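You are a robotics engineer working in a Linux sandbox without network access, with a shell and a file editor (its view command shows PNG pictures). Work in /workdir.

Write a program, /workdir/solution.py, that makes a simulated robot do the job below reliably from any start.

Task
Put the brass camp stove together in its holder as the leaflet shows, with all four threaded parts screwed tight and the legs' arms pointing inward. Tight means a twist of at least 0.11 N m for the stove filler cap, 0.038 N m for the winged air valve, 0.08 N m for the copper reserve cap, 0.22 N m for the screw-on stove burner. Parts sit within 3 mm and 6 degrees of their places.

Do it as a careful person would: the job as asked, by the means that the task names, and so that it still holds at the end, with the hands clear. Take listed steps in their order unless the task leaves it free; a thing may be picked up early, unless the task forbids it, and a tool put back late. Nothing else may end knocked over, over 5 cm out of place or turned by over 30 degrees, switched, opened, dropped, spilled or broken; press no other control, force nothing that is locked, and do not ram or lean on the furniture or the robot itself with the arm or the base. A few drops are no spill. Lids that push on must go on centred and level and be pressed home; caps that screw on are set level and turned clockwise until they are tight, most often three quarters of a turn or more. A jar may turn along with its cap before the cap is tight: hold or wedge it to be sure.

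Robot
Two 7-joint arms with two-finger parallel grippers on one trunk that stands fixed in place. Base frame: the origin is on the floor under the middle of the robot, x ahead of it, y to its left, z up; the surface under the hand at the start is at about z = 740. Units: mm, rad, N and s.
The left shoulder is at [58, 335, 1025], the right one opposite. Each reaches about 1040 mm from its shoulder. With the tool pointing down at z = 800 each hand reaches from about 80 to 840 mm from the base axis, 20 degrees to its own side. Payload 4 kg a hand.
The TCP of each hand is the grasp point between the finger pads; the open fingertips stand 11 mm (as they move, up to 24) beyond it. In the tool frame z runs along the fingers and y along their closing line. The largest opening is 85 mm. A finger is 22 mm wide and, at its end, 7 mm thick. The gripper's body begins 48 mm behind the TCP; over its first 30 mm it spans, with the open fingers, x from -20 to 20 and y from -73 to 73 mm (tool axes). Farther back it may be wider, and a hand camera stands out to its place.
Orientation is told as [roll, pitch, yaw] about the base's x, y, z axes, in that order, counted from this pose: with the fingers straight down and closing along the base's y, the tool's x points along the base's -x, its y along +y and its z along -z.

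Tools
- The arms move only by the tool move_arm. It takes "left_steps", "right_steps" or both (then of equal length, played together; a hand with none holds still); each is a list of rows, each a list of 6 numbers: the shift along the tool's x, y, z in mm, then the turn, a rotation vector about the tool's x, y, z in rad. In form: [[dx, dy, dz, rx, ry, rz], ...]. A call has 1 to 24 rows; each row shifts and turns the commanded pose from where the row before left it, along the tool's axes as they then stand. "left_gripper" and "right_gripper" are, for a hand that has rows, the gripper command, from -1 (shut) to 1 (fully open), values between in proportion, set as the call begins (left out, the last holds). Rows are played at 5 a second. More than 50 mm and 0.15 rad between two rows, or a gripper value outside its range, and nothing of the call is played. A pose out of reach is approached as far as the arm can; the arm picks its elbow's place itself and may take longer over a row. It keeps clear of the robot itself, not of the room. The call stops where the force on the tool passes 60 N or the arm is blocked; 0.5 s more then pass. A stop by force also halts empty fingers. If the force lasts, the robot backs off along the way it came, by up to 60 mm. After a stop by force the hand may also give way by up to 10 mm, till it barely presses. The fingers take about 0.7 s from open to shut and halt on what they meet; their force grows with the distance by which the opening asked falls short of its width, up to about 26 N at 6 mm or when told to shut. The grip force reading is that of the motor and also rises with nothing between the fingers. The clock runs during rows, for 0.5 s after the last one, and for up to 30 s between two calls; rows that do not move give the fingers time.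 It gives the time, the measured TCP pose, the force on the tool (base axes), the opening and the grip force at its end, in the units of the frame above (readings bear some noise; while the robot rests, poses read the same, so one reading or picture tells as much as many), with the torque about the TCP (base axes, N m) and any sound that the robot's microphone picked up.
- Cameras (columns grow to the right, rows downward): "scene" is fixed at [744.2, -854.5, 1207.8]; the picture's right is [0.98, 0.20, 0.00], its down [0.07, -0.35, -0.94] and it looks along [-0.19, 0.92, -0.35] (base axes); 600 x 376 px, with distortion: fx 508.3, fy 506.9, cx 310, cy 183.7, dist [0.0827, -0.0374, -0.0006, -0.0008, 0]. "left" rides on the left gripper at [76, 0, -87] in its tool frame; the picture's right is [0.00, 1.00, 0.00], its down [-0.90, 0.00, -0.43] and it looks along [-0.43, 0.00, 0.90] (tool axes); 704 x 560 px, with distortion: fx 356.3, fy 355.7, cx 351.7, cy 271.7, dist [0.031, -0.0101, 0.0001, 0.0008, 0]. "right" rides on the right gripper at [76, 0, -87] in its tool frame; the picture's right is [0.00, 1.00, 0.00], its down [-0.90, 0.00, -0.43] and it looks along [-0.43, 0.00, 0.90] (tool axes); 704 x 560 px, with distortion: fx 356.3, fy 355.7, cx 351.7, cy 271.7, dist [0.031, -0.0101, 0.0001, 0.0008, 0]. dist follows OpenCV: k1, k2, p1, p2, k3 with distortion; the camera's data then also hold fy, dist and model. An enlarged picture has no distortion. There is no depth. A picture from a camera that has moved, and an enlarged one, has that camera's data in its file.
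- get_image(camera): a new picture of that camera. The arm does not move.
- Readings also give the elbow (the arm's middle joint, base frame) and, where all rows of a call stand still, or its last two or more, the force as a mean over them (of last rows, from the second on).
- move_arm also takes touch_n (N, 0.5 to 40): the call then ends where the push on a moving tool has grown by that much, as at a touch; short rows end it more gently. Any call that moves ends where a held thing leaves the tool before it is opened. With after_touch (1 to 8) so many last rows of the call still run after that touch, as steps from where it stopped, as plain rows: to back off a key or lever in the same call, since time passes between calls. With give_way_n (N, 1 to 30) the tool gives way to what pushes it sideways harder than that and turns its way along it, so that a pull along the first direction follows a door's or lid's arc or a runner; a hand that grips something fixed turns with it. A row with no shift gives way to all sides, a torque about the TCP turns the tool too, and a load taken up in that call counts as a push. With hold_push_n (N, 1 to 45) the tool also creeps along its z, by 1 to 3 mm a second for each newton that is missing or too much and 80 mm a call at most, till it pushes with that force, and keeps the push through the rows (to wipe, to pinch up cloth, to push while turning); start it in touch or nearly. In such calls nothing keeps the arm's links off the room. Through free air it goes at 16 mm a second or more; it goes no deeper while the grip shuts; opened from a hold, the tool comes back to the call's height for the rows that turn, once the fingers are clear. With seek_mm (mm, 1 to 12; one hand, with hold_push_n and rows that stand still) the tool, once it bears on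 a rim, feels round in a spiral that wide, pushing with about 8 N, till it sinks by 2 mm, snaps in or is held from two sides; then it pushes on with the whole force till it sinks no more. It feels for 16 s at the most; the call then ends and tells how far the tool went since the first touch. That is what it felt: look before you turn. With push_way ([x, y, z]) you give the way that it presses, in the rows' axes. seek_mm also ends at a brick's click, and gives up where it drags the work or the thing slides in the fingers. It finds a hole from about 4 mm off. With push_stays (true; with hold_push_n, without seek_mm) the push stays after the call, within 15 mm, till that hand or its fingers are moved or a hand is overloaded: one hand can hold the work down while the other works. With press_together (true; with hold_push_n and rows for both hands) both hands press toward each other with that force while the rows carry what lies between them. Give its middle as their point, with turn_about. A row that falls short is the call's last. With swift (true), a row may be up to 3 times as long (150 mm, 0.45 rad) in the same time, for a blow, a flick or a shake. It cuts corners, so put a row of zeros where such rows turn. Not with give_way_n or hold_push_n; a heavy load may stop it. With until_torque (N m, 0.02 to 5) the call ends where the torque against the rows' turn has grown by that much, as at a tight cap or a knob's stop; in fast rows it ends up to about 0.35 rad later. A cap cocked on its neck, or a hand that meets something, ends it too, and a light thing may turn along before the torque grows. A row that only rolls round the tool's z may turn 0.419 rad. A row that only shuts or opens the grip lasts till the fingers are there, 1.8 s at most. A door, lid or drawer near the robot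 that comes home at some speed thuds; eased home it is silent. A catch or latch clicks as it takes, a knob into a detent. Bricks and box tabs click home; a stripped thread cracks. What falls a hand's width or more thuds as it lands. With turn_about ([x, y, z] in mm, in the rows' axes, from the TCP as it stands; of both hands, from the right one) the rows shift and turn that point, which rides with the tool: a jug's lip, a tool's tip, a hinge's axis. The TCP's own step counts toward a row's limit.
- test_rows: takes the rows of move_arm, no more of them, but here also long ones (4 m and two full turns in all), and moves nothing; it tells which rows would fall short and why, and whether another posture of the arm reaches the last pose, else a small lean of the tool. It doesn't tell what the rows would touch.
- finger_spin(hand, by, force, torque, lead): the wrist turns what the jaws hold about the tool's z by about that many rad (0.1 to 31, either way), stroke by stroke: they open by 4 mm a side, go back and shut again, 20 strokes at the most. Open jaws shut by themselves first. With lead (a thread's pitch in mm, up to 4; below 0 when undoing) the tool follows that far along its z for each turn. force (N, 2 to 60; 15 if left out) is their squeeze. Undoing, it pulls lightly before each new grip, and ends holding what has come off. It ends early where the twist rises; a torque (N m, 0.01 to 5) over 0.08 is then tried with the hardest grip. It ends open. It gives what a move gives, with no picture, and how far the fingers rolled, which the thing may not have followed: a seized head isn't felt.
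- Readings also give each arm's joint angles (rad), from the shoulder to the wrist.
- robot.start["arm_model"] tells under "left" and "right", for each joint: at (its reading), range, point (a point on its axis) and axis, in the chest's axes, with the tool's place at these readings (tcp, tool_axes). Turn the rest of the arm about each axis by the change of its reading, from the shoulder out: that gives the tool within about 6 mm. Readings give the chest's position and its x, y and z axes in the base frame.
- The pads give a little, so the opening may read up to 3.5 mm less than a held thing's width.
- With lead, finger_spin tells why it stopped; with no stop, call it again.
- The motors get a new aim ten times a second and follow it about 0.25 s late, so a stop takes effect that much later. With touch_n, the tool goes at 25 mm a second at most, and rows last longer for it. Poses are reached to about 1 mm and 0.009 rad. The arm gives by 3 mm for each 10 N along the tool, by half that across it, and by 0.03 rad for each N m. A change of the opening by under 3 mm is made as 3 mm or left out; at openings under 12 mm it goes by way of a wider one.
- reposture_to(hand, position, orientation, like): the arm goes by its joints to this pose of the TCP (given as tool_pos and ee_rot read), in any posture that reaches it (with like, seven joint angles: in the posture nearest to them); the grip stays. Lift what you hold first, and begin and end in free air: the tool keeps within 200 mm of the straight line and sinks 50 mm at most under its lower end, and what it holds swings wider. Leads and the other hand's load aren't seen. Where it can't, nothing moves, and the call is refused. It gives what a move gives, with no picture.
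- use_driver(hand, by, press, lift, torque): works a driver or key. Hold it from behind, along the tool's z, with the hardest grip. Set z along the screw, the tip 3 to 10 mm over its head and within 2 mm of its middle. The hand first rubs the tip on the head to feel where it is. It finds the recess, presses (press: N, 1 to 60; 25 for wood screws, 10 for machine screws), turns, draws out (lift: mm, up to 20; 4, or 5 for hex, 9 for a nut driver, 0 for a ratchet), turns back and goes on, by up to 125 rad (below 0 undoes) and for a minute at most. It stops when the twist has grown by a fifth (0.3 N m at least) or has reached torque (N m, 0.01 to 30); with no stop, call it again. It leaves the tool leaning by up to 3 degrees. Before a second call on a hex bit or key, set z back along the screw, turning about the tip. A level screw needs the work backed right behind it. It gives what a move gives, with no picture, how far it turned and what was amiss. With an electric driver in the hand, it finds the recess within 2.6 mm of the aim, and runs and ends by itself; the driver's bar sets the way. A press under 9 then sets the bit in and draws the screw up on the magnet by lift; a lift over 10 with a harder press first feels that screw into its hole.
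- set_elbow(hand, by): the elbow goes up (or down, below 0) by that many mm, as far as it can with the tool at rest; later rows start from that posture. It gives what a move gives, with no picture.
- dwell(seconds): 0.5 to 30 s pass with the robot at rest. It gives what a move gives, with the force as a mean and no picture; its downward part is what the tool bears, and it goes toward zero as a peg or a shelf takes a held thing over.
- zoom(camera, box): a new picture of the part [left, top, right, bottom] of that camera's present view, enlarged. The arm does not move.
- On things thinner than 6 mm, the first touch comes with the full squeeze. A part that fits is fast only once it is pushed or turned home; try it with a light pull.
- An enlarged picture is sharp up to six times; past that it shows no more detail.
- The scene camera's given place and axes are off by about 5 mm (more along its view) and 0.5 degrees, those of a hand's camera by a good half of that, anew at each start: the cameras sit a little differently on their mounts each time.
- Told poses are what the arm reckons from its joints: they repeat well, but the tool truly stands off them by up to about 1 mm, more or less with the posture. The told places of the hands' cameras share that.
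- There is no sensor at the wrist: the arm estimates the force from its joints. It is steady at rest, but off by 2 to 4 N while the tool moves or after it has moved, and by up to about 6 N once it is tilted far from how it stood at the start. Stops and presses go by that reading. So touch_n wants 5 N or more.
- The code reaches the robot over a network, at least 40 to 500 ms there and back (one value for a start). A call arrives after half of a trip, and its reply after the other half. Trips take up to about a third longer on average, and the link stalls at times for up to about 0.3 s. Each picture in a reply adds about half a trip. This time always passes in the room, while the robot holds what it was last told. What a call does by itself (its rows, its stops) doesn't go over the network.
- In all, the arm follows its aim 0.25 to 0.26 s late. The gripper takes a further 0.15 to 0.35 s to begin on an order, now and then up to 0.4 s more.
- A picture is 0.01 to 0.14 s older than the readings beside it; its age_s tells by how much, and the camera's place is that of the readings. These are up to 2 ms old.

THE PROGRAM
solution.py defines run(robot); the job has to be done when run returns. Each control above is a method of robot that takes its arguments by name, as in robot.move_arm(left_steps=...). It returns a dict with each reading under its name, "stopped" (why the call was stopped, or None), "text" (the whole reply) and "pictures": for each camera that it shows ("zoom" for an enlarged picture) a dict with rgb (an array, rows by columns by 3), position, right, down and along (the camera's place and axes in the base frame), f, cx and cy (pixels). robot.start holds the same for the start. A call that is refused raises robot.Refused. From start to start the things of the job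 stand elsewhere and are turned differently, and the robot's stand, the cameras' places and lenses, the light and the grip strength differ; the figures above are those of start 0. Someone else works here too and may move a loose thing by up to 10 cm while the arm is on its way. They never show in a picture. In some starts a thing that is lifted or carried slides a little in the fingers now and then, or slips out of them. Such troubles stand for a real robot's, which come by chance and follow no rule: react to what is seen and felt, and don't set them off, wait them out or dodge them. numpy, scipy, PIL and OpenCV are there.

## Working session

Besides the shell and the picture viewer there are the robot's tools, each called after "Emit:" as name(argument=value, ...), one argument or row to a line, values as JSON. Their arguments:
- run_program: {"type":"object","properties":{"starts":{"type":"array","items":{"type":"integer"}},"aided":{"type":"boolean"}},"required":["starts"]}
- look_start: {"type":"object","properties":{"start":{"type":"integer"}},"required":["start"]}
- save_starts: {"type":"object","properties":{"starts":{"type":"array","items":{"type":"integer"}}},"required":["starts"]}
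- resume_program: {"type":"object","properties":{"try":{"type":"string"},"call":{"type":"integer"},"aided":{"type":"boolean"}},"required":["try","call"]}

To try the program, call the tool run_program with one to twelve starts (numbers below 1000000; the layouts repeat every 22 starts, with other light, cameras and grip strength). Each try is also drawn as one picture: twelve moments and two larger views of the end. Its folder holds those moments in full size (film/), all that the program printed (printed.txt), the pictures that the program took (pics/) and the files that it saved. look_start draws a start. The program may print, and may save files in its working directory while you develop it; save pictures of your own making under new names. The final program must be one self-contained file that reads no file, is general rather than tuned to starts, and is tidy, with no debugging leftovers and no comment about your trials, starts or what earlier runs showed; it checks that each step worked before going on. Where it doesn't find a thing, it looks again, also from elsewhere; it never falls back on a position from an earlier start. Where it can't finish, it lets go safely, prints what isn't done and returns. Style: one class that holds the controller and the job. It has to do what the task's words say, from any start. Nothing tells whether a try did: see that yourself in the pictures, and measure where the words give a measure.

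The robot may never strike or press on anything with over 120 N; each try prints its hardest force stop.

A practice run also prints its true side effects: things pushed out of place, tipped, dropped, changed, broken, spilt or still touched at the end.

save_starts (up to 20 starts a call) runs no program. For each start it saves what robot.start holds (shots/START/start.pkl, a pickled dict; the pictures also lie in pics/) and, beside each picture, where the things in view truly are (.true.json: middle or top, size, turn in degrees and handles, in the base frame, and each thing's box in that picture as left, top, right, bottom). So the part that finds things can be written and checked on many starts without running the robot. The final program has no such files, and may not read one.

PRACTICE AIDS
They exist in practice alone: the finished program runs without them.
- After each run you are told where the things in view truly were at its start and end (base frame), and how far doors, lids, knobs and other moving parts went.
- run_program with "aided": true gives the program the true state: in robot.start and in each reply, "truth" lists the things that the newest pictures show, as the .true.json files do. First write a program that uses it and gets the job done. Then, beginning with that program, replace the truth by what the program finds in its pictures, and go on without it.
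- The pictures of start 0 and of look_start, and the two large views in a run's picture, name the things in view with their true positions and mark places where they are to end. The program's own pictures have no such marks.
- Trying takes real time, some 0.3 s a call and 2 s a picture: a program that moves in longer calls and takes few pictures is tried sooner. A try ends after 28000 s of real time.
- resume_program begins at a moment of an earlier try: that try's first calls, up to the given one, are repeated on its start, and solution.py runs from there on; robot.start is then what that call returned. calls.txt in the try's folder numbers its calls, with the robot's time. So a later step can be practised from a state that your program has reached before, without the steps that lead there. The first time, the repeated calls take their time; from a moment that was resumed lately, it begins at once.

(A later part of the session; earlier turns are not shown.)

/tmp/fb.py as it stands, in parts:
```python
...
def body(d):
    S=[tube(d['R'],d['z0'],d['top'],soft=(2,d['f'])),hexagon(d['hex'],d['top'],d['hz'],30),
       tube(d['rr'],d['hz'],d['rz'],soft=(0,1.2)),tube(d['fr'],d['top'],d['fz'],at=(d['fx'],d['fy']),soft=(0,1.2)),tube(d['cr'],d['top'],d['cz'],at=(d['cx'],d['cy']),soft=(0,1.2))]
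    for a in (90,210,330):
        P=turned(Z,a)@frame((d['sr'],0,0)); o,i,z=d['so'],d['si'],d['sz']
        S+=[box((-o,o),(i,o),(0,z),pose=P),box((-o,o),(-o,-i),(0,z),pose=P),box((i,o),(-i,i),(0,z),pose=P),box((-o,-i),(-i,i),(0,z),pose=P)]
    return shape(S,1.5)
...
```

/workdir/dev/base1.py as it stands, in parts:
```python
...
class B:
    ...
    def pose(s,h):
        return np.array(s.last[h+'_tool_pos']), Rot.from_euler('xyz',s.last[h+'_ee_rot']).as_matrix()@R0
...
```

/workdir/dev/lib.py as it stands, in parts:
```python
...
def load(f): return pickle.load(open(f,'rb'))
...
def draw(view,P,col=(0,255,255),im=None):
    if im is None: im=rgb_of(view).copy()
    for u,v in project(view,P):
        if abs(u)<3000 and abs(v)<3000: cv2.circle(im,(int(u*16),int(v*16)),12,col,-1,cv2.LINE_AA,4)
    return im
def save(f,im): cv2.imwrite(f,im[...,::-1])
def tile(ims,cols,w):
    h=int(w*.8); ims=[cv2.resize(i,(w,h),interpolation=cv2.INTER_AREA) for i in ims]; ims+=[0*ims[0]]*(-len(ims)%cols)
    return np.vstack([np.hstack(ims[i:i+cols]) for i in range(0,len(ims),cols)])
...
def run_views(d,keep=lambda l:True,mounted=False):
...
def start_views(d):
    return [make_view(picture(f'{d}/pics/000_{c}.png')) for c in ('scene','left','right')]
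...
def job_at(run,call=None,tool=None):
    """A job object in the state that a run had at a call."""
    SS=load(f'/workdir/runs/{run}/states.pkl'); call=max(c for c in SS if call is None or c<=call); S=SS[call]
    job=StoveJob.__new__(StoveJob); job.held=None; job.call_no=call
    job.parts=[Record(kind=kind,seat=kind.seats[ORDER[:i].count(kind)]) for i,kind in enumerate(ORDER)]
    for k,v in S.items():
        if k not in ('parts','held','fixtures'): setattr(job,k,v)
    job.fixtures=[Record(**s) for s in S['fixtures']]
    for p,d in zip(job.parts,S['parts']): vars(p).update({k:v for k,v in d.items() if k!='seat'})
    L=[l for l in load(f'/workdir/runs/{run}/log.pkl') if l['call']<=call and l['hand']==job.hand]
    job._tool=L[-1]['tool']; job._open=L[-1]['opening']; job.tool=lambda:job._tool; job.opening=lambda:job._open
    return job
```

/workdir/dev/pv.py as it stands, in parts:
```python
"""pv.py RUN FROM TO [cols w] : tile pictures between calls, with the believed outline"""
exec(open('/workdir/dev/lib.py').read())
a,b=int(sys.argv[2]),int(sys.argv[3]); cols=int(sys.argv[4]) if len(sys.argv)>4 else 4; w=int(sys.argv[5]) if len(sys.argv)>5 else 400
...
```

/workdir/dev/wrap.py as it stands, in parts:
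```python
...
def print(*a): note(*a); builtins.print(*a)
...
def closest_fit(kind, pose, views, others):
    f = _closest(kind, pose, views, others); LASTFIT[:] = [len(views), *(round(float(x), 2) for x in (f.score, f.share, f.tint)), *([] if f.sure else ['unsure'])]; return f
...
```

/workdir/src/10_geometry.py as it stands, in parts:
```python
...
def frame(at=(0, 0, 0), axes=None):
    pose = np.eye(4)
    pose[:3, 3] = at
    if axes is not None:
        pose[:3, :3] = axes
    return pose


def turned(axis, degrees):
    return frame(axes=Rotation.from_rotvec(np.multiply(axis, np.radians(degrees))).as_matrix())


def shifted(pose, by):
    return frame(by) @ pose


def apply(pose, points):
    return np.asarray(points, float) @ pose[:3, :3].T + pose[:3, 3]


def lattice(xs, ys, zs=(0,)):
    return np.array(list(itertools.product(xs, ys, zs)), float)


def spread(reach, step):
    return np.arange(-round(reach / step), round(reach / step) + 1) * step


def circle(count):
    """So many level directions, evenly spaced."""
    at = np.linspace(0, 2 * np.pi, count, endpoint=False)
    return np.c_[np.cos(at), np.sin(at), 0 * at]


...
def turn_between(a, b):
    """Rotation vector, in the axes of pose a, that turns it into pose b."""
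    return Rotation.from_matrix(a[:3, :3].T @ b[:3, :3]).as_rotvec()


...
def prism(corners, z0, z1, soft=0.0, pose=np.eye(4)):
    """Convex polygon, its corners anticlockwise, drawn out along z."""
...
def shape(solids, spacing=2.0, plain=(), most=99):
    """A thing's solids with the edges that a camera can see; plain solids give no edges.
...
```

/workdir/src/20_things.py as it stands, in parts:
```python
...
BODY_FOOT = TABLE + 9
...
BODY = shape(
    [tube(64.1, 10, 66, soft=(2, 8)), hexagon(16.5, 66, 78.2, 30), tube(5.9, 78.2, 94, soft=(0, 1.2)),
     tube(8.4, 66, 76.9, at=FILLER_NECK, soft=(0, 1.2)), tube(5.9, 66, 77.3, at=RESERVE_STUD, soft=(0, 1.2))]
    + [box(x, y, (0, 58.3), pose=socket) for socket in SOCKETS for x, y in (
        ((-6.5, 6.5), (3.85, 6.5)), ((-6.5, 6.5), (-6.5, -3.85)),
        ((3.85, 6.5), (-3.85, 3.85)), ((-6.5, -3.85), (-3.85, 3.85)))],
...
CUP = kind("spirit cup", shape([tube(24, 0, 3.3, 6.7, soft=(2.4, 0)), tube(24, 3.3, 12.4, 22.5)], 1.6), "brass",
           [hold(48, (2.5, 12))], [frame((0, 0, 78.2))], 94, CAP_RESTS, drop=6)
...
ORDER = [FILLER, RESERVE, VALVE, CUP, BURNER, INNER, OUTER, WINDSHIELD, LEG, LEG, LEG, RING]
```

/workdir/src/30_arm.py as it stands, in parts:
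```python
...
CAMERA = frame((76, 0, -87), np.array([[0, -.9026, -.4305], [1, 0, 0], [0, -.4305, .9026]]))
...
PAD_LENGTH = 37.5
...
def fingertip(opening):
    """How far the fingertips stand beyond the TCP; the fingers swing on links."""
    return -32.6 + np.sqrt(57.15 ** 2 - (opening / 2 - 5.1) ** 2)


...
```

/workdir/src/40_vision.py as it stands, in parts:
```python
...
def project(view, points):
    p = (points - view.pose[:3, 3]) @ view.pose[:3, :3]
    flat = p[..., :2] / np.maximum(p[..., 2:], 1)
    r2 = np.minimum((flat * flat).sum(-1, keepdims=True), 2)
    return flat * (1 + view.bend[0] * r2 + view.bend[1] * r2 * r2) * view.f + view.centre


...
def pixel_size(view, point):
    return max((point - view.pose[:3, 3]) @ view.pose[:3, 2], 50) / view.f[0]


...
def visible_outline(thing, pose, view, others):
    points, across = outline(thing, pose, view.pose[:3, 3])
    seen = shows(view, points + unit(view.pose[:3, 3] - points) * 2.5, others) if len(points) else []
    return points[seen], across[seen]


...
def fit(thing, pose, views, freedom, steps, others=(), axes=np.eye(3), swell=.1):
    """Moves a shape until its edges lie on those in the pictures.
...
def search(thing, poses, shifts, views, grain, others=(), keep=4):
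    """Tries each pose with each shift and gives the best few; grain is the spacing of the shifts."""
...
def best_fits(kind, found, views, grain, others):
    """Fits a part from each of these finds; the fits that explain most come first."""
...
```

View /tmp/a.png

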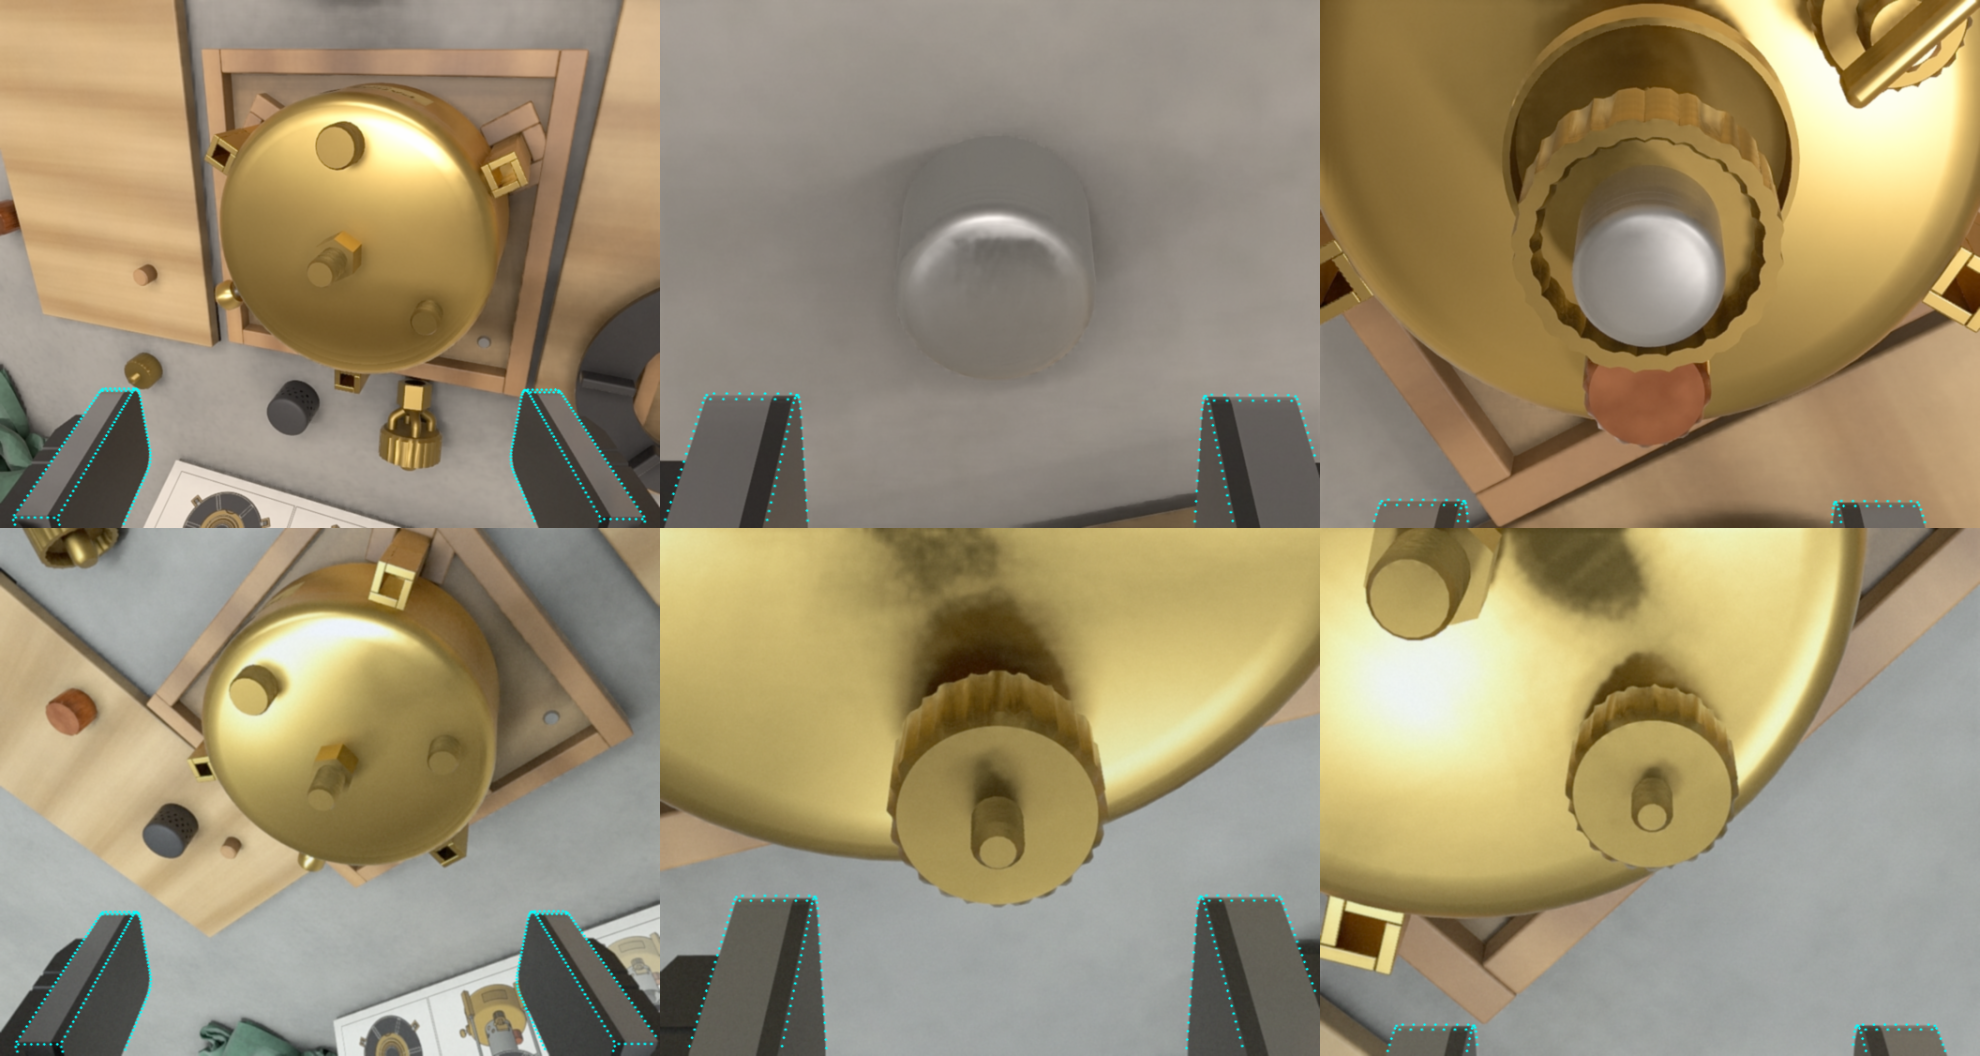

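```bash
cd /workdir; cat > /tmp/c12.py <<'EOF'
exec(open('/workdir/dev/lib.py').read())
def pads(opening):
    half, tip = opening / 2, fingertip(opening)
    corner=[(8+3*x,tip-3+3*z) for x,z,_ in circle(12)[:4]]
    ring=[(11,tip-PAD_LENGTH),*corner,*[(-x,z) for x,z in corner[::-1]],(-11,tip-PAD_LENGTH)]
    return shape([prism(ring,at,at+7,pose=turned(X,90)) for at in (half,-half-7)],1.0)
PADS=pads(85.2)
def finger_mount(views):
    own=[Record(**{**vars(v),'pose':CAMERA,'screen':()}) for v in views]
    f=search(PADS,[np.eye(4)],lattice(spread(12,1.5),spread(12,1.5),spread(15,3))@CAMERA[:3,:3].T,own[:2],1.5)[0]
    f=fit(PADS,f.pose,own,(3,3,5,.4,.4,.4),(1.5,1,.6,.4,.3,.3))
    return np.linalg.inv(f.pose@np.eye(4)),f
def calibrate3(views, body, seen_pads, wz=1, wf=3):
    marks = lattice((-60, 60), (-60, 60), (50, 90))
    fits = [fit(BODY, body, [view], (6, 6, 6, 1, 1, 2), (2.5, 1.8, 1.2, .8, .5, .4, .3)) for view in views]
    seen = [project(view, apply(found.pose, marks)) for view, found in zip(views, fits)]
    tips=lattice([0],(-45,45),[0])
    def unpack(x):
        mount = frame(x[4:7], Rotation.from_rotvec(x[7:] / 500).as_matrix())
        for view in views: view.pose = view.told @ mount
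        return frame((*body[:2,3]+x[1:3], BODY_FOOT+x[3]*wz),body[:3,:3]) @ turned(Z, x[0]), mount
    def misses(x):
        b,m=unpack(x); points = apply(b, marks)
        return np.concatenate([x[3:4]/2,x[4:7]/6,x[7:]/3, wf*((apply(np.linalg.inv(CAMERA@m),tips)-apply(np.linalg.inv(CAMERA)@seen_pads,tips))*[1,1,.4]).ravel()] + [(project(view, points) - uv).ravel() * pixel_size(view, points[0])
                                             * found.share for view, found, uv in zip(views, fits, seen)])
    return unpack(optimize.least_squares(misses, np.zeros(10), loss="soft_l1", f_scale=.5).x)
for s in (11,7,2,3,4,5,6,8,9,12,13,14):
    d=f'/workdir/runs/024_start{s}'
    V=run_views(d,lambda l:l['camera']!='scene' and l['call']<330); S=load(d+'/states.pkl'); st=dict(zip(('scene','left','right'),start_views(d)))
    for v in V: v.told=v.pose=shifted(v.tool,-v.log['offset'])@CAMERA
    for h in ('right','left'):
        W=[v for v in V if v.camera==h and v.tag=='cal']; t=time.time()
        _,f=finger_mount([st[h]]+[v for v in V if v.camera==h and v.tag=='over'][:1]+W)
        for wz,wf in ((0,0),(1,3)):
            b=W[0].log['body']
            for v in W: v.pose=v.told@np.linalg.inv(CAMERA)@np.linalg.inv(f.pose)@CAMERA
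            for _ in range(2): b,m=calibrate3(W,b,f.pose,wz,wf)
            sh=np.array([fit(BODY,b,[v],(.01,)*6,(.4,)).share for v in W])
            # loose parts seen from two or three sides
            zs=[]; calls=sorted(S)
            for c0,c1 in zip(calls,calls[1:]):
                U=[v for v in V if v.camera==h and c0<v.log['call']<=c1 and not v.log['held']][:2]
                if len(U)==2 and U[0].f[0]>1200 and U[1].f[0]>1200:
                    i=[k.name for k in ORDER].index(U[0].tag); P=S[c0]['parts'][i]['pose']
                    if P is not None and P[2,3]<775:
                        for v in U: v.pose=v.told@m; v.white=v.log['white']
                        g=closest_fit(ORDER[i],P,U,[]) if s==11 else best_fits(ORDER[i],[Record(pose=P)],U,2,[])[0]
                        z=apply(g.pose,ORDER[i].shape.points)[:,2].min()
                        if g.share>.5 and len(zs)<4: zs.append((round(float((z-740+4)%12-4),1),round(g.share,2)))
            print(s,h[0],wf,round(f.share,2),b[:3,3],m[:3,3],np.degrees(turn_between(np.eye(4),m)),sh,zs)
EOF
python3 /tmp/c12.py
```

```text
11 r 0 0.78 [670.04 -46.67 749.  ] [-0.36 -7.05  8.58] [-0.81 -0.71  0.01] [0.51 0.72 0.44 0.3 ] [(-2.1, 0.62)]
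11 r 3 0.78 [669.61 -47.08 753.  ] [-1.89 -1.7   5.22] [ 0.   -0.33 -0.17] [0.63 0.74 0.6  0.42] [(-0.8, 0.67)]
11 l 0 0.8 [671.3  -49.25 749.  ] [-2.84  2.03  1.47] [ 0.1  -0.01  0.01] [0.71 0.85 0.72 0.54] [(-1.0, 0.8), (1.3, 0.63), (0.2, 0.75), (0.2, 0.74)]
11 l 3 0.8 [671.39 -49.44 748.2 ] [-2.66  1.24  1.91] [-0.02 -0.07  0.04] [0.75 0.86 0.78 0.68] [(-1.2, 0.82), (0.8, 0.67), (-0.1, 0.75), (-0.2, 0.74)]
7 r 0 0.73 [705.22  55.06 749.  ] [ 1.24  0.58 -6.37] [0.03 0.01 0.04] [0.47 0.66 0.44 0.37] [(-1.4, 0.73), (-0.9, 0.63), (0.9, 0.62)]
7 r 3 0.73 [705.68  55.46 746.89] [ 1.47 -0.53 -4.71] [-0.03 -0.01  0.03] [0.58 0.73 0.68 0.5 ] [(-2.0, 0.7), (-1.8, 0.73), (0.7, 0.66)]
7 l 0 0.75 [707.92  56.32 749.  ] [3.24 3.19 5.02] [-0.05 -0.17 -0.03] [0.73 0.79 0.69 0.65] [(0.1, 0.7), (0.1, 0.74)]
7 l 3 0.75 [707.92  56.36 749.08] [3.1  3.23 4.76] [-0.06 -0.14 -0.04] [0.71 0.78 0.69 0.64] [(0.2, 0.72), (0.2, 0.73)]
2 r 0 0.8 [601.75 -49.92 749.  ] [ 0.89 -4.56 -3.83] [-0.09  0.1   0.05] [0.7  0.71 0.67 0.71] [(-1.4, 0.68), (-1.9, 0.83), (-1.5, 0.62)]
2 r 3 0.8 [601.75 -49.97 749.4 ] [ 0.49 -3.94 -4.57] [0.01 0.16 0.09] [0.69 0.7  0.69 0.65] [(-1.4, 0.7), (-1.7, 0.83), (-1.5, 0.61)]
2 l 0 0.81 [601.14 -49.59 749.  ] [-1.88 -3.8  -7.94] [-0.1   0.11  0.05] [0.7  0.73 0.81 0.69] []
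2 l 3 0.81 [601.1  -49.55 749.13] [-2.39 -3.94 -8.24] [-0.15  0.21  0.09] [0.71 0.71 0.81 0.68] []
3 r 0 0.75 [565.57  56.4  749.  ] [ 0.55  0.29 -3.06] [ 0.17 -0.05  0.01] [0.6  0.71 0.57 0.53] [(-0.9, 0.56), (-0.1, 0.79)]
3 r 3 0.75 [565.67  56.52 748.17] [ 0.38 -0.28 -2.59] [ 0.11 -0.01 -0.03] [0.7  0.73 0.65 0.56] [(-1.2, 0.55), (-0.1, 0.79)]
3 l 0 0.77 [565.24  56.57 749.  ] [ 0.13  0.89 -8.01] [-0.08  0.24 -0.  ] [0.69 0.73 0.59 0.54] [(-3.4, 0.75), (0.6, 0.73), (0.2, 0.78)]
3 l 3 0.77 [565.21  56.57 748.7 ] [ 0.27  0.68 -8.25] [-0.12  0.21  0.02] [0.7  0.7  0.58 0.54] [(-3.5, 0.75), (0.5, 0.72), (0.1, 0.77)]
4 r 0 0.82 [671.43  20.43 749.  ] [ 0.03 -1.96  0.61] [ 0.    0.02 -0.05] [0.61 0.81 0.7  0.61] [(-0.4, 0.71), (0.3, 0.8), (0.5, 0.69)]
4 r 3 0.82 [671.55  20.45 748.18] [ 0.44 -2.38  1.06] [-0.01 -0.08 -0.06] [0.65 0.8  0.76 0.73] [(-0.5, 0.74), (-0.4, 0.8), (0.5, 0.72)]
4 l 0 0.74 [671.88  22.35 749.  ] [ 0.73  0.25 -2.94] [-0.04  0.04  0.02] [0.58 0.61 0.61 0.52] [(1.4, 0.79), (0.5, 0.65), (1.0, 0.8), (0.7, 0.79)]
4 l 3 0.74 [671.95  22.18 748.1 ] [ 0.43 -1.04 -2.27] [-0.26  0.12 -0.08] [0.59 0.66 0.64 0.59] [(0.6, 0.82), (-0.2, 0.65), (0.3, 0.8), (0.0, 0.79)]
5 r 0 0.78 [440.01 -10.31 749.  ] [-0.57  2.72  5.31] [-0.1  -0.08 -0.04] [0.79 0.65 0.69 0.66] [(-0.1, 0.64), (-0.3, 0.76), (0.4, 0.7), (-0.6, 0.74)]
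5 r 3 0.78 [440.01 -10.28 748.57] [-0.61  2.53  5.26] [-0.13 -0.07 -0.  ] [0.82 0.71 0.7  0.68] [(-0.2, 0.64), (-0.3, 0.76), (0.4, 0.69), (-0.5, 0.74)]
5 l 0 0.81 [440.2  -10.18 749.  ] [ 0.87 -0.52 -0.87] [ 0.02  0.06 -0.04] [0.72 0.74 0.72 0.77] [(-0.4, 0.59), (0.3, 0.79)]
5 l 3 0.81 [440.19 -10.19 748.84] [ 0.64 -0.23 -1.  ] [ 0.08  0.12 -0.11] [0.7  0.75 0.74 0.77] [(-0.2, 0.6), (0.3, 0.79)]
6 r 0 0.82 [600.83  91.64 749.  ] [-3.55  0.97 -0.04] [ 0.05 -0.06 -0.01] [0.74 0.82 0.73 0.69] []
6 r 3 0.82 [600.84  91.62 748.79] [-2.46  1.21 -0.11] [ 0.11 -0.29 -0.13] [0.73 0.83 0.72 0.69] []
6 l 0 0.77 [601.32  91.89 749.  ] [-2.18 -2.46 -0.84] [ 0.09  0.04 -0.  ] [0.72 0.75 0.69 0.54] [(0.1, 0.75), (0.4, 0.76), (-0.3, 0.74), (0.1, 0.77)]
6 l 3 0.77 [601.3   91.86 748.67] [-2.   -1.97 -1.1 ] [ 0.21  0.   -0.  ] [0.69 0.73 0.69 0.59] [(0.1, 0.74), (0.4, 0.75), (-0.2, 0.75), (0.2, 0.76)]
8 r 0 0.8 [600.76  92.09 749.  ] [ 1.64  1.55 -2.97] [-0.12  0.07 -0.01] [0.75 0.8  0.69 0.79] [(-0.4, 0.8)]
8 r 3 0.8 [600.77  92.08 748.8 ] [ 1.91  1.43 -3.06] [-0.14  0.01  0.01] [0.75 0.8  0.71 0.79] [(-0.4, 0.81)]
8 l 0 0.8 [600.9   92.16 749.  ] [-4.1  -0.31  3.11] [0.01 0.1  0.04] [0.59 0.67 0.79 0.61] [(-0.8, 0.52), (0.2, 0.81), (0.2, 0.77)]
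8 l 3 0.8 [600.92  92.07 748.41] [-3.68 -0.95  3.25] [-0.1   0.01  0.03] [0.59 0.71 0.79 0.64] [(-1.0, 0.52), (-0.1, 0.82), (0.3, 0.77)]
9 r 0 0.74 [671.45  91.47 749.  ] [-3.57 -1.28 -2.47] [-0.   -0.11 -0.01] [0.63 0.8  0.68 0.54] [(0.4, 0.78), (-0.6, 0.74)]
9 r 3 0.74 [671.59  91.58 748.46] [-3.03 -1.61 -2.  ] [-0.02 -0.22 -0.03] [0.64 0.81 0.7  0.62] [(0.0, 0.77), (-0.6, 0.73)]
9 l 0 0.79 [671.12  90.95 749.  ] [-1.94 -0.65  0.06] [ 0.05  0.01 -0.01] [0.73 0.73 0.75 0.59] [(0.3, 0.8)]
9 l 3 0.79 [671.13  90.93 748.72] [-1.9  -0.5   0.04] [ 0.1  -0.01  0.05] [0.72 0.73 0.75 0.63] [(0.3, 0.8)]
12 r 0 0.8 [601.06  21.86 749.  ] [ 1.    1.91 -5.14] [-0.09  0.07 -0.01] [0.52 0.75 0.71 0.56] [(0.6, 0.53), (-0.6, 0.66), (-0.6, 0.6), (-0.1, 0.6)]
12 r 3 0.8 [601.08  21.82 748.99] [ 1.08  1.89 -5.58] [-0.12  0.07 -0.07] [0.5  0.74 0.71 0.57] [(0.6, 0.54), (-0.6, 0.65), (-0.5, 0.62), (-0.0, 0.59)]
12 l 0 0.77 [600.79  21.7  749.  ] [-0.68  1.08  1.21] [-0.08  0.02  0.01] [0.66 0.75 0.75 0.69] []
12 l 3 0.77 [600.8   21.67 748.83] [-0.47  0.09  1.13] [-0.3  -0.01 -0.03] [0.66 0.77 0.75 0.67] []
13 r 0 0.8 [565.91  56.59 749.  ] [ 0.61 -1.01  1.23] [0.12 0.1  0.1 ] [0.79 0.77 0.73 0.61] []
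13 r 3 0.8 [565.91  56.63 748.76] [ 0.27 -1.44  1.1 ] [0.03 0.16 0.17] [0.79 0.77 0.75 0.62] []
13 l 0 0.79 [564.59  56.15 749.  ] [ 0.44  0.08 -0.97] [-0.03 -0.11 -0.1 ] [0.67 0.76 0.7  0.65] [(-0.1, 0.68), (-0.3, 0.76)]
13 l 3 0.79 [564.58  56.12 748.65] [ 1.12 -0.16 -0.9 ] [-0.06 -0.22 -0.38] [0.72 0.76 0.72 0.65] [(-0.3, 0.74), (-0.3, 0.75)]
14 r 0 0.79 [601.12 -49.74 749.  ] [ 2.2  -0.39 -4.59] [ 0.03 -0.03  0.06] [0.66 0.75 0.69 0.56] [(-0.6, 0.72), (0.3, 0.73)]
14 r 3 0.79 [601.09 -49.7  748.42] [ 1.83 -1.06 -4.58] [-0.09  0.06  0.16] [0.67 0.75 0.75 0.64] [(-0.6, 0.75), (0.1, 0.72)]
14 l 0 0.75 [601.32 -49.07 749.  ] [ 1.19 -2.8  -1.06] [ 0.07  0.01 -0.03] [0.62 0.67 0.69 0.41] []
14 l 3 0.75 [601.33 -49.19 748.78] [ 1.35 -2.23 -0.54] [ 0.24 -0.01 -0.16] [0.64 0.67 0.69 0.49] []
```

```bash
cd /workdir; grep UNWIND runs/024_start*/log.txt | cut -c1-170; sed -n 1,50p runs/024_start11/calls.txt | cut -c1-140
```

```text
runs/024_start11/log.txt:  91   213 UNWIND None [-1.557, -0.749, -2.466, 1.794, 0.513, 0.469, 0.119]
runs/024_start13/log.txt: 501   857 UNWIND None [3.061, -1.168, 1.738, 1.023, 0.761, 1.546, -2.009]
runs/024_start13/log.txt: 651  1103 UNWIND None [3.063, -0.667, 1.648, 1.796, 0.684, 1.553, 1.758]
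runs/024_start2/log.txt: 178   311 UNWIND None [3.061, -1.056, 1.628, 1.714, 1.405, 1.915, -0.906]
runs/024_start3/log.txt:  81   173 UNWIND None [3.06, -1.286, 1.689, 1.267, 0.885, 1.496, -0.101]
runs/024_start5/log.txt: 285   635 UNWIND None [-0.588, 1.183, -2.25, 1.829, -2.32, -2.051, 3.06]
runs/024_start6/log.txt: 434   741 UNWIND None [0.702, 0.808, 0.536, 1.215, -0.452, 1.229, 1.909]
1 2.5 s move_arm
2 4.0 s move_arm
3 5.2 s dwell
4 5.5 s zoom
5 7.1 s move_arm
6 8.4 s dwell
7 8.6 s zoom
8 8.9 s zoom
9 10.9 s move_arm
10 12.1 s dwell
11 12.4 s zoom
12 12.7 s zoom
13 14.3 s move_arm
14 15.6 s dwell
15 15.8 s zoom
16 16.1 s zoom
17 19.9 s move_arm
18 23.2 s move_arm
19 24.4 s dwell
20 24.6 s zoom
21 26.5 s move_arm
22 27.7 s dwell
23 27.9 s zoom
24 28.2 s zoom
25 30.2 s move_arm
26 31.4 s dwell
27 31.6 s zoom
28 31.9 s zoom
29 34.4 s move_arm
30 35.6 s dwell
31 35.8 s zoom
32 36.1 s zoom
33 68.5 s move_arm
34 69.7 s dwell
35 69.9 s zoom
36 74.3 s move_arm
37 75.5 s dwell
38 75.7 s zoom
39 80.0 s move_arm
40 81.2 s dwell
41 81.4 s zoom
42 83.8 s move_arm
43 85.0 s dwell
44 85.2 s zoom
45 91.7 s move_arm
46 95.1 s move_arm
47 99.4 s move_arm
48 100.6 s dwell
49 100.8 s zoom
50 105.1 s move_arm
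```

```bash
cd /workdir; cat > /tmp/c13.py <<'EOF'
exec(open('/workdir/dev/lib.py').read())
def pads(opening):
    half, tip = opening / 2, fingertip(opening)
    corner=[(8+3*x,tip-3+3*z) for x,z,_ in circle(12)[:4]]
    ring=[(11,tip-PAD_LENGTH),*corner,*[(-x,z) for x,z in corner[::-1]],(-11,tip-PAD_LENGTH)]
    return shape([prism(ring,at,at+7,pose=turned(X,90)) for at in (half,-half-7)],1.0)
R={}
for s in (11,7,2,3,4,5,6,8,9,12,13,14):
    d=f'/workdir/runs/024_start{s}'
    V=run_views(d,lambda l:l['camera']!='scene' and l['call']<60); st=dict(zip(('scene','left','right'),start_views(d)))
    for v in V: v.told=v.pose=shifted(v.tool,-v.log['offset'])@CAMERA
    for h in ('right','left'):
        W=[v for v in V if v.camera==h and v.tag=='cal']; PADS=pads(W[0].log['opening']); o=[v for v in V if v.camera==h and v.tag=='over'][:1]
        for name,U,rot in (('two',[st[h]]+o,0),('all',[st[h]]+o+W,0),('allrot',[st[h]]+o+W,.1)):
            own=[Record(**{**vars(v),'pose':CAMERA,'screen':()}) for v in U]
            f=search(PADS,[np.eye(4)],lattice(spread(12,1.5),spread(12,1.5),spread(18,3))@CAMERA[:3,:3].T,own[:2],1.5)[0]
            f=fit(PADS,f.pose,own,(3,3,5,rot,rot,rot),(1.5,1,.6,.4,.3,.3))
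            m=np.linalg.inv(CAMERA)@np.linalg.inv(f.pose)@CAMERA
            for v in W: v.pose=v.told@m
            b=fit(BODY,W[0].log['body'],W,(6,6,3,0,0,2),(2.5,1.8,1.2,.8,.5,.4,.3)).pose
            sh=np.array([fit(BODY,b,[v],(.01,)*6,(.4,)).share for v in W]); R.setdefault(name,[]).append((sh.mean(),b[2,3]))
            if name!='allrot': print(s,h[0],name,round(f.share,2),b[:3,3],m[:3,3],sh)
for k,v in R.items(): print(k,np.mean(v,0),np.median(v,0),np.std(v[4:],0))
EOF
python3 /tmp/c13.py
```

```text
11 r two 0.74 [669.28 -46.97 753.11] [-2.33 -1.53  5.3 ] [0.43 0.37 0.6  0.3 ]
11 r all 0.75 [669.31 -46.96 752.99] [-2.34 -1.63  5.41] [0.44 0.38 0.6  0.3 ]
11 l two 0.82 [671.33 -49.47 748.13] [-2.8   1.42  1.78] [0.73 0.84 0.73 0.68]
11 l all 0.8 [671.35 -49.49 748.01] [-2.82  1.34  1.85] [0.73 0.84 0.74 0.7 ]
7 r two 0.7 [705.59  55.27 746.77] [ 1.42 -0.32 -4.62] [0.6  0.68 0.68 0.56]
7 r all 0.72 [705.64  55.29 746.68] [ 1.41 -0.4  -4.63] [0.6  0.66 0.68 0.56]
7 l two 0.74 [708.06  56.29 748.9 ] [2.84 3.45 4.5 ] [0.63 0.63 0.71 0.55]
7 l all 0.74 [708.07  56.28 748.83] [2.81 3.38 4.53] [0.63 0.63 0.7  0.56]
2 r two 0.76 [601.89 -49.67 749.6 ] [ 0.74 -3.86 -5.03] [0.4  0.68 0.66 0.56]
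2 r all 0.79 [601.91 -49.64 749.54] [ 0.74 -3.92 -4.94] [0.4  0.67 0.66 0.58]
2 l two 0.79 [601.01 -49.33 748.64] [-2.04 -3.57 -8.76] [0.44 0.49 0.63 0.58]
2 l all 0.8 [601.03 -49.32 748.59] [-2.05 -3.62 -8.7 ] [0.43 0.49 0.63 0.58]
3 r two 0.71 [565.59  56.21 748.68] [ 0.4  -0.32 -2.51] [0.54 0.75 0.62 0.48]
3 r all 0.73 [565.63  56.27 748.61] [ 0.38 -0.41 -2.43] [0.56 0.75 0.62 0.49]
3 l two 0.75 [565.21  56.48 748.4 ] [ 0.71  1.13 -8.49] [0.61 0.55 0.66 0.34]
3 l all 0.75 [565.2   56.46 748.27] [ 0.72  1.05 -8.46] [0.6  0.54 0.66 0.34]
4 r two 0.81 [671.39  20.39 748.19] [ 0.37 -2.25  0.86] [0.7  0.65 0.7  0.68]
4 r all 0.81 [671.41  20.4  748.09] [ 0.35 -2.32  0.99] [0.69 0.65 0.71 0.71]
4 l two 0.69 [672.09  22.26 747.42] [ 0.77 -0.41 -2.49] [0.48 0.67 0.5  0.51]
4 l all 0.73 [672.12  22.21 747.24] [ 0.78 -0.51 -2.42] [0.47 0.67 0.48 0.47]
5 r two 0.8 [439.96 -10.16 748.08] [-0.76  2.85  4.76] [0.79 0.65 0.65 0.63]
5 r all 0.78 [439.96 -10.15 747.99] [-0.76  2.78  4.88] [0.78 0.65 0.65 0.64]
5 l two 0.76 [440.21 -10.04 749.25] [ 0.99 -0.23 -1.19] [0.72 0.71 0.74 0.59]
5 l all 0.8 [440.2  -10.06 749.15] [ 0.98 -0.29 -1.02] [0.72 0.71 0.75 0.63]
6 r two 0.77 [600.4   91.51 750.73] [-2.87  1.19 -0.14] [0.63 0.35 0.75 0.47]
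6 r all 0.78 [600.44  91.56 750.56] [-2.9   1.1  -0.09] [0.64 0.35 0.75 0.47]
6 l two 0.75 [601.41  92.05 749.69] [-1.96 -2.2  -1.22] [0.69 0.72 0.73 0.37]
6 l all 0.76 [601.4   92.05 749.58] [-1.98 -2.28 -1.1 ] [0.7  0.73 0.73 0.39]
8 r two 0.77 [600.74  92.05 748.32] [ 1.91  1.79 -3.44] [0.69 0.76 0.7  0.76]
8 r all 0.8 [600.76  92.05 748.21] [ 1.9   1.73 -3.37] [0.68 0.76 0.7  0.75]
8 l two 0.77 [600.79  92.13 748.11] [-3.65 -0.71  2.97] [0.62 0.63 0.76 0.64]
8 l all 0.79 [600.79  92.12 748.07] [-3.65 -0.74  2.98] [0.62 0.62 0.76 0.63]
9 r two 0.71 [671.62  91.48 748.84] [-3.43 -1.4  -1.88] [0.62 0.6  0.59 0.45]
9 r all 0.72 [671.66  91.51 748.62] [-3.45 -1.52 -1.8 ] [0.6  0.64 0.56 0.46]
9 l two 0.77 [671.08  91.02 749.35] [-1.96 -0.51 -0.01] [0.72 0.76 0.77 0.48]
9 l all 0.78 [671.08  90.98 749.16] [-1.98 -0.6   0.12] [0.71 0.76 0.77 0.52]
12 r two 0.75 [601.15  21.81 748.53] [ 1.31  2.27 -5.84] [0.54 0.65 0.69 0.59]
12 r all 0.78 [601.16  21.83 748.49] [ 1.31  2.24 -5.89] [0.55 0.65 0.69 0.59]
12 l two 0.76 [600.87  21.69 748.22] [-0.46  0.73  0.64] [0.52 0.58 0.61 0.5 ]
12 l all 0.77 [600.87  21.62 748.05] [-0.46  0.65  0.81] [0.53 0.6  0.61 0.45]
13 r two 0.77 [565.44  56.78 748.64] [ 0.41 -1.37  0.69] [0.45 0.62 0.57 0.55]
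13 r all 0.77 [565.47  56.8  748.58] [ 0.42 -1.45  0.8 ] [0.46 0.63 0.58 0.57]
13 l two 0.71 [565.5   55.61 748.05] [ 1.06  0.21 -1.42] [0.41 0.28 0.64 0.7 ]
13 l all 0.7 [565.52  55.69 747.91] [ 1.03  0.1  -1.18] [0.43 0.28 0.64 0.7 ]
14 r two 0.74 [601.2  -49.47 748.24] [ 1.79 -0.76 -5.31] [0.42 0.63 0.63 0.71]
14 r all 0.78 [601.24 -49.48 748.15] [ 1.79 -0.87 -5.18] [0.41 0.59 0.63 0.71]
14 l two 0.71 [601.4  -48.74 750.61] [ 1.52 -2.44 -0.6 ] [0.53 0.62 0.54 0.32]
14 l all 0.73 [601.4  -48.83 750.35] [ 1.52 -2.56 -0.37] [0.53 0.62 0.54 0.35]
two [  0.6  748.85] [  0.6  748.59] [0.07 0.83]
all [  0.6  748.74] [  0.59 748.54] [0.07 0.82]
allrot [  0.63 748.31] [  0.64 748.03] [0.07 0.58]
```

```bash
cd /workdir; grep -h -A3 "== spirit cup" runs/024_start8/log.txt | head -24 | cut -c1-160; grep "hunt" runs/024_start8/log.txt | head -9;  grep "hunt" runs/024_start6/log.txt | head -9; cat > /tmp/d1.py <<'EOF'
exec(open('/workdir/dev/lib.py').read())
ims=[]
for s in (11,8):
    d=f'/workdir/runs/024_start{s}'; S=load(d+'/states.pkl')
    V=run_views(d,lambda l:l['tag']=='spirit cup' and l['camera']!='scene',True)[:3]
    c=min(k for k in S if k>=V[-1].log['call']); job=job_at(f'024_start{s}',c); P=job.parts[3].pose; print(s,[v.log['call'] for v in V],P[:3,3],P[2,2])
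    for v in V:
        im=draw(v,visible_outline(CUP.shape,P,v,[])[0]); 
        ims.append(im)
save('/tmp/a.png',tile(ims,3,560))
EOF
python3 /tmp/d1.py
```

```text
 477   822 == spirit cup real 1514
 483   832  found r [427.9 167.9 755.5] tilt 177.1 moved 1 [2, 0.6, 0.73, 0.92]
Setback with the spirit cup: there is no way to take hold of it.
 483   832  RECOVER 34.8 0.1
 483   832 == spirit cup real 1538
 492   856  found r [428.1 167.8 755.2] tilt 178.2 moved 0 [3, 0.64, 0.74, 0.95, 'unsure']
Setback with the spirit cup: there is no way to take hold of it.
 492   856  RECOVER 34.8 0.1
 492   856 == spirit cup real 1576
 501   879  found r [428.1 167.7 755.2] tilt 178.4 moved 0 [3, 0.65, 0.74, 0.95]
Setback with the spirit cup: there is no way to take hold of it.
 501   879  RECOVER 34.8 0.1
 501   879 == spirit cup real 1606
 512   910  found r [427.9 167.7 755.3] tilt 177.3 moved 0 [3, 0.62, 0.71, 0.93, 'unsure']
Setback with the spirit cup: there is no way to take hold of it.
 512   910  RECOVER 34.8 0.0
 512   910 == spirit cup real 1644
 522   934  found r [427.8 167.6 755.5] tilt 177.5 moved 0 [3, 0.63, 0.72, 0.92, 'unsure']
Setback with the spirit cup: there is no way to take hold of it.
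 522   934  RECOVER 34.8 0.1
 522   934 == spirit cup real 1669
 531   955  found r [427.6 168.1 742.1] tilt 5.0 moved 13 [3, 0.61, 0.66, 0.66, 'unsure']
Setback with the spirit cup: there is no way to take hold of it.
 531   955  RECOVER 34.8 0.1
hunt pot ring [([491, 270, 769], 0.4), ([259, 226, 747], 0.04)]
hunt burner [([528, 19, 757], 0.47), ([422, 167, 773], 0.3)]
hunt spirit cup [([427, 169, 750], 0.44), ([686, 158, 747], 0.19)]
hunt filler cap [([689, 170, 751], 0.59), ([435, 160, 761], 0.22)]
hunt reserve cap [([753, -35, 761], 0.69)]
hunt air valve [([664, -63, 757], 0.55), ([437, 167, 768], 0.27)]
hunt outer flame cap [([541, -57, 751], 0.76), ([218, 167, 789], 0.3)]
hunt windshield [([452, 50, 775], 0.35), ([393, 357, 777], 0.27)]
hunt inner flame cap [([763, 131, 749], 0.4), ([304, 207, 762], 0.37)]
hunt pot ring [([503, 271, 768], 0.4), ([243, 202, 748], 0.04)]
hunt burner [([427, 1, 757], 0.32), ([527, 30, 772], 0.22)]
hunt spirit cup [([529, 35, 775], 0.24), ([701, 138, 746], 0.23)]
hunt filler cap [([702, 150, 752], 0.6), ([526, 14, 757], 0.25)]
hunt reserve cap [([729, 29, 762], 0.51)]
hunt air valve [([563, -45, 747], 0.59), ([523, 32, 748], 0.27)]
hunt outer flame cap [([779, -143, 765], 0.54), ([217, 168, 792], 0.33)]
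hunt windshield [([388, 209, 787], 0.54), ([272, 134, 781], 0.3)]
hunt inner flame cap [([826, -114, 750], 0.55), ([220, 168, 754], 0.28)]
11 [62, 65, 68] [471.97  98.9  742.3 ] 0.9973816118309359
8 [480, 483, 486] [428.11 167.77 755.23] -0.9995252587300728
```

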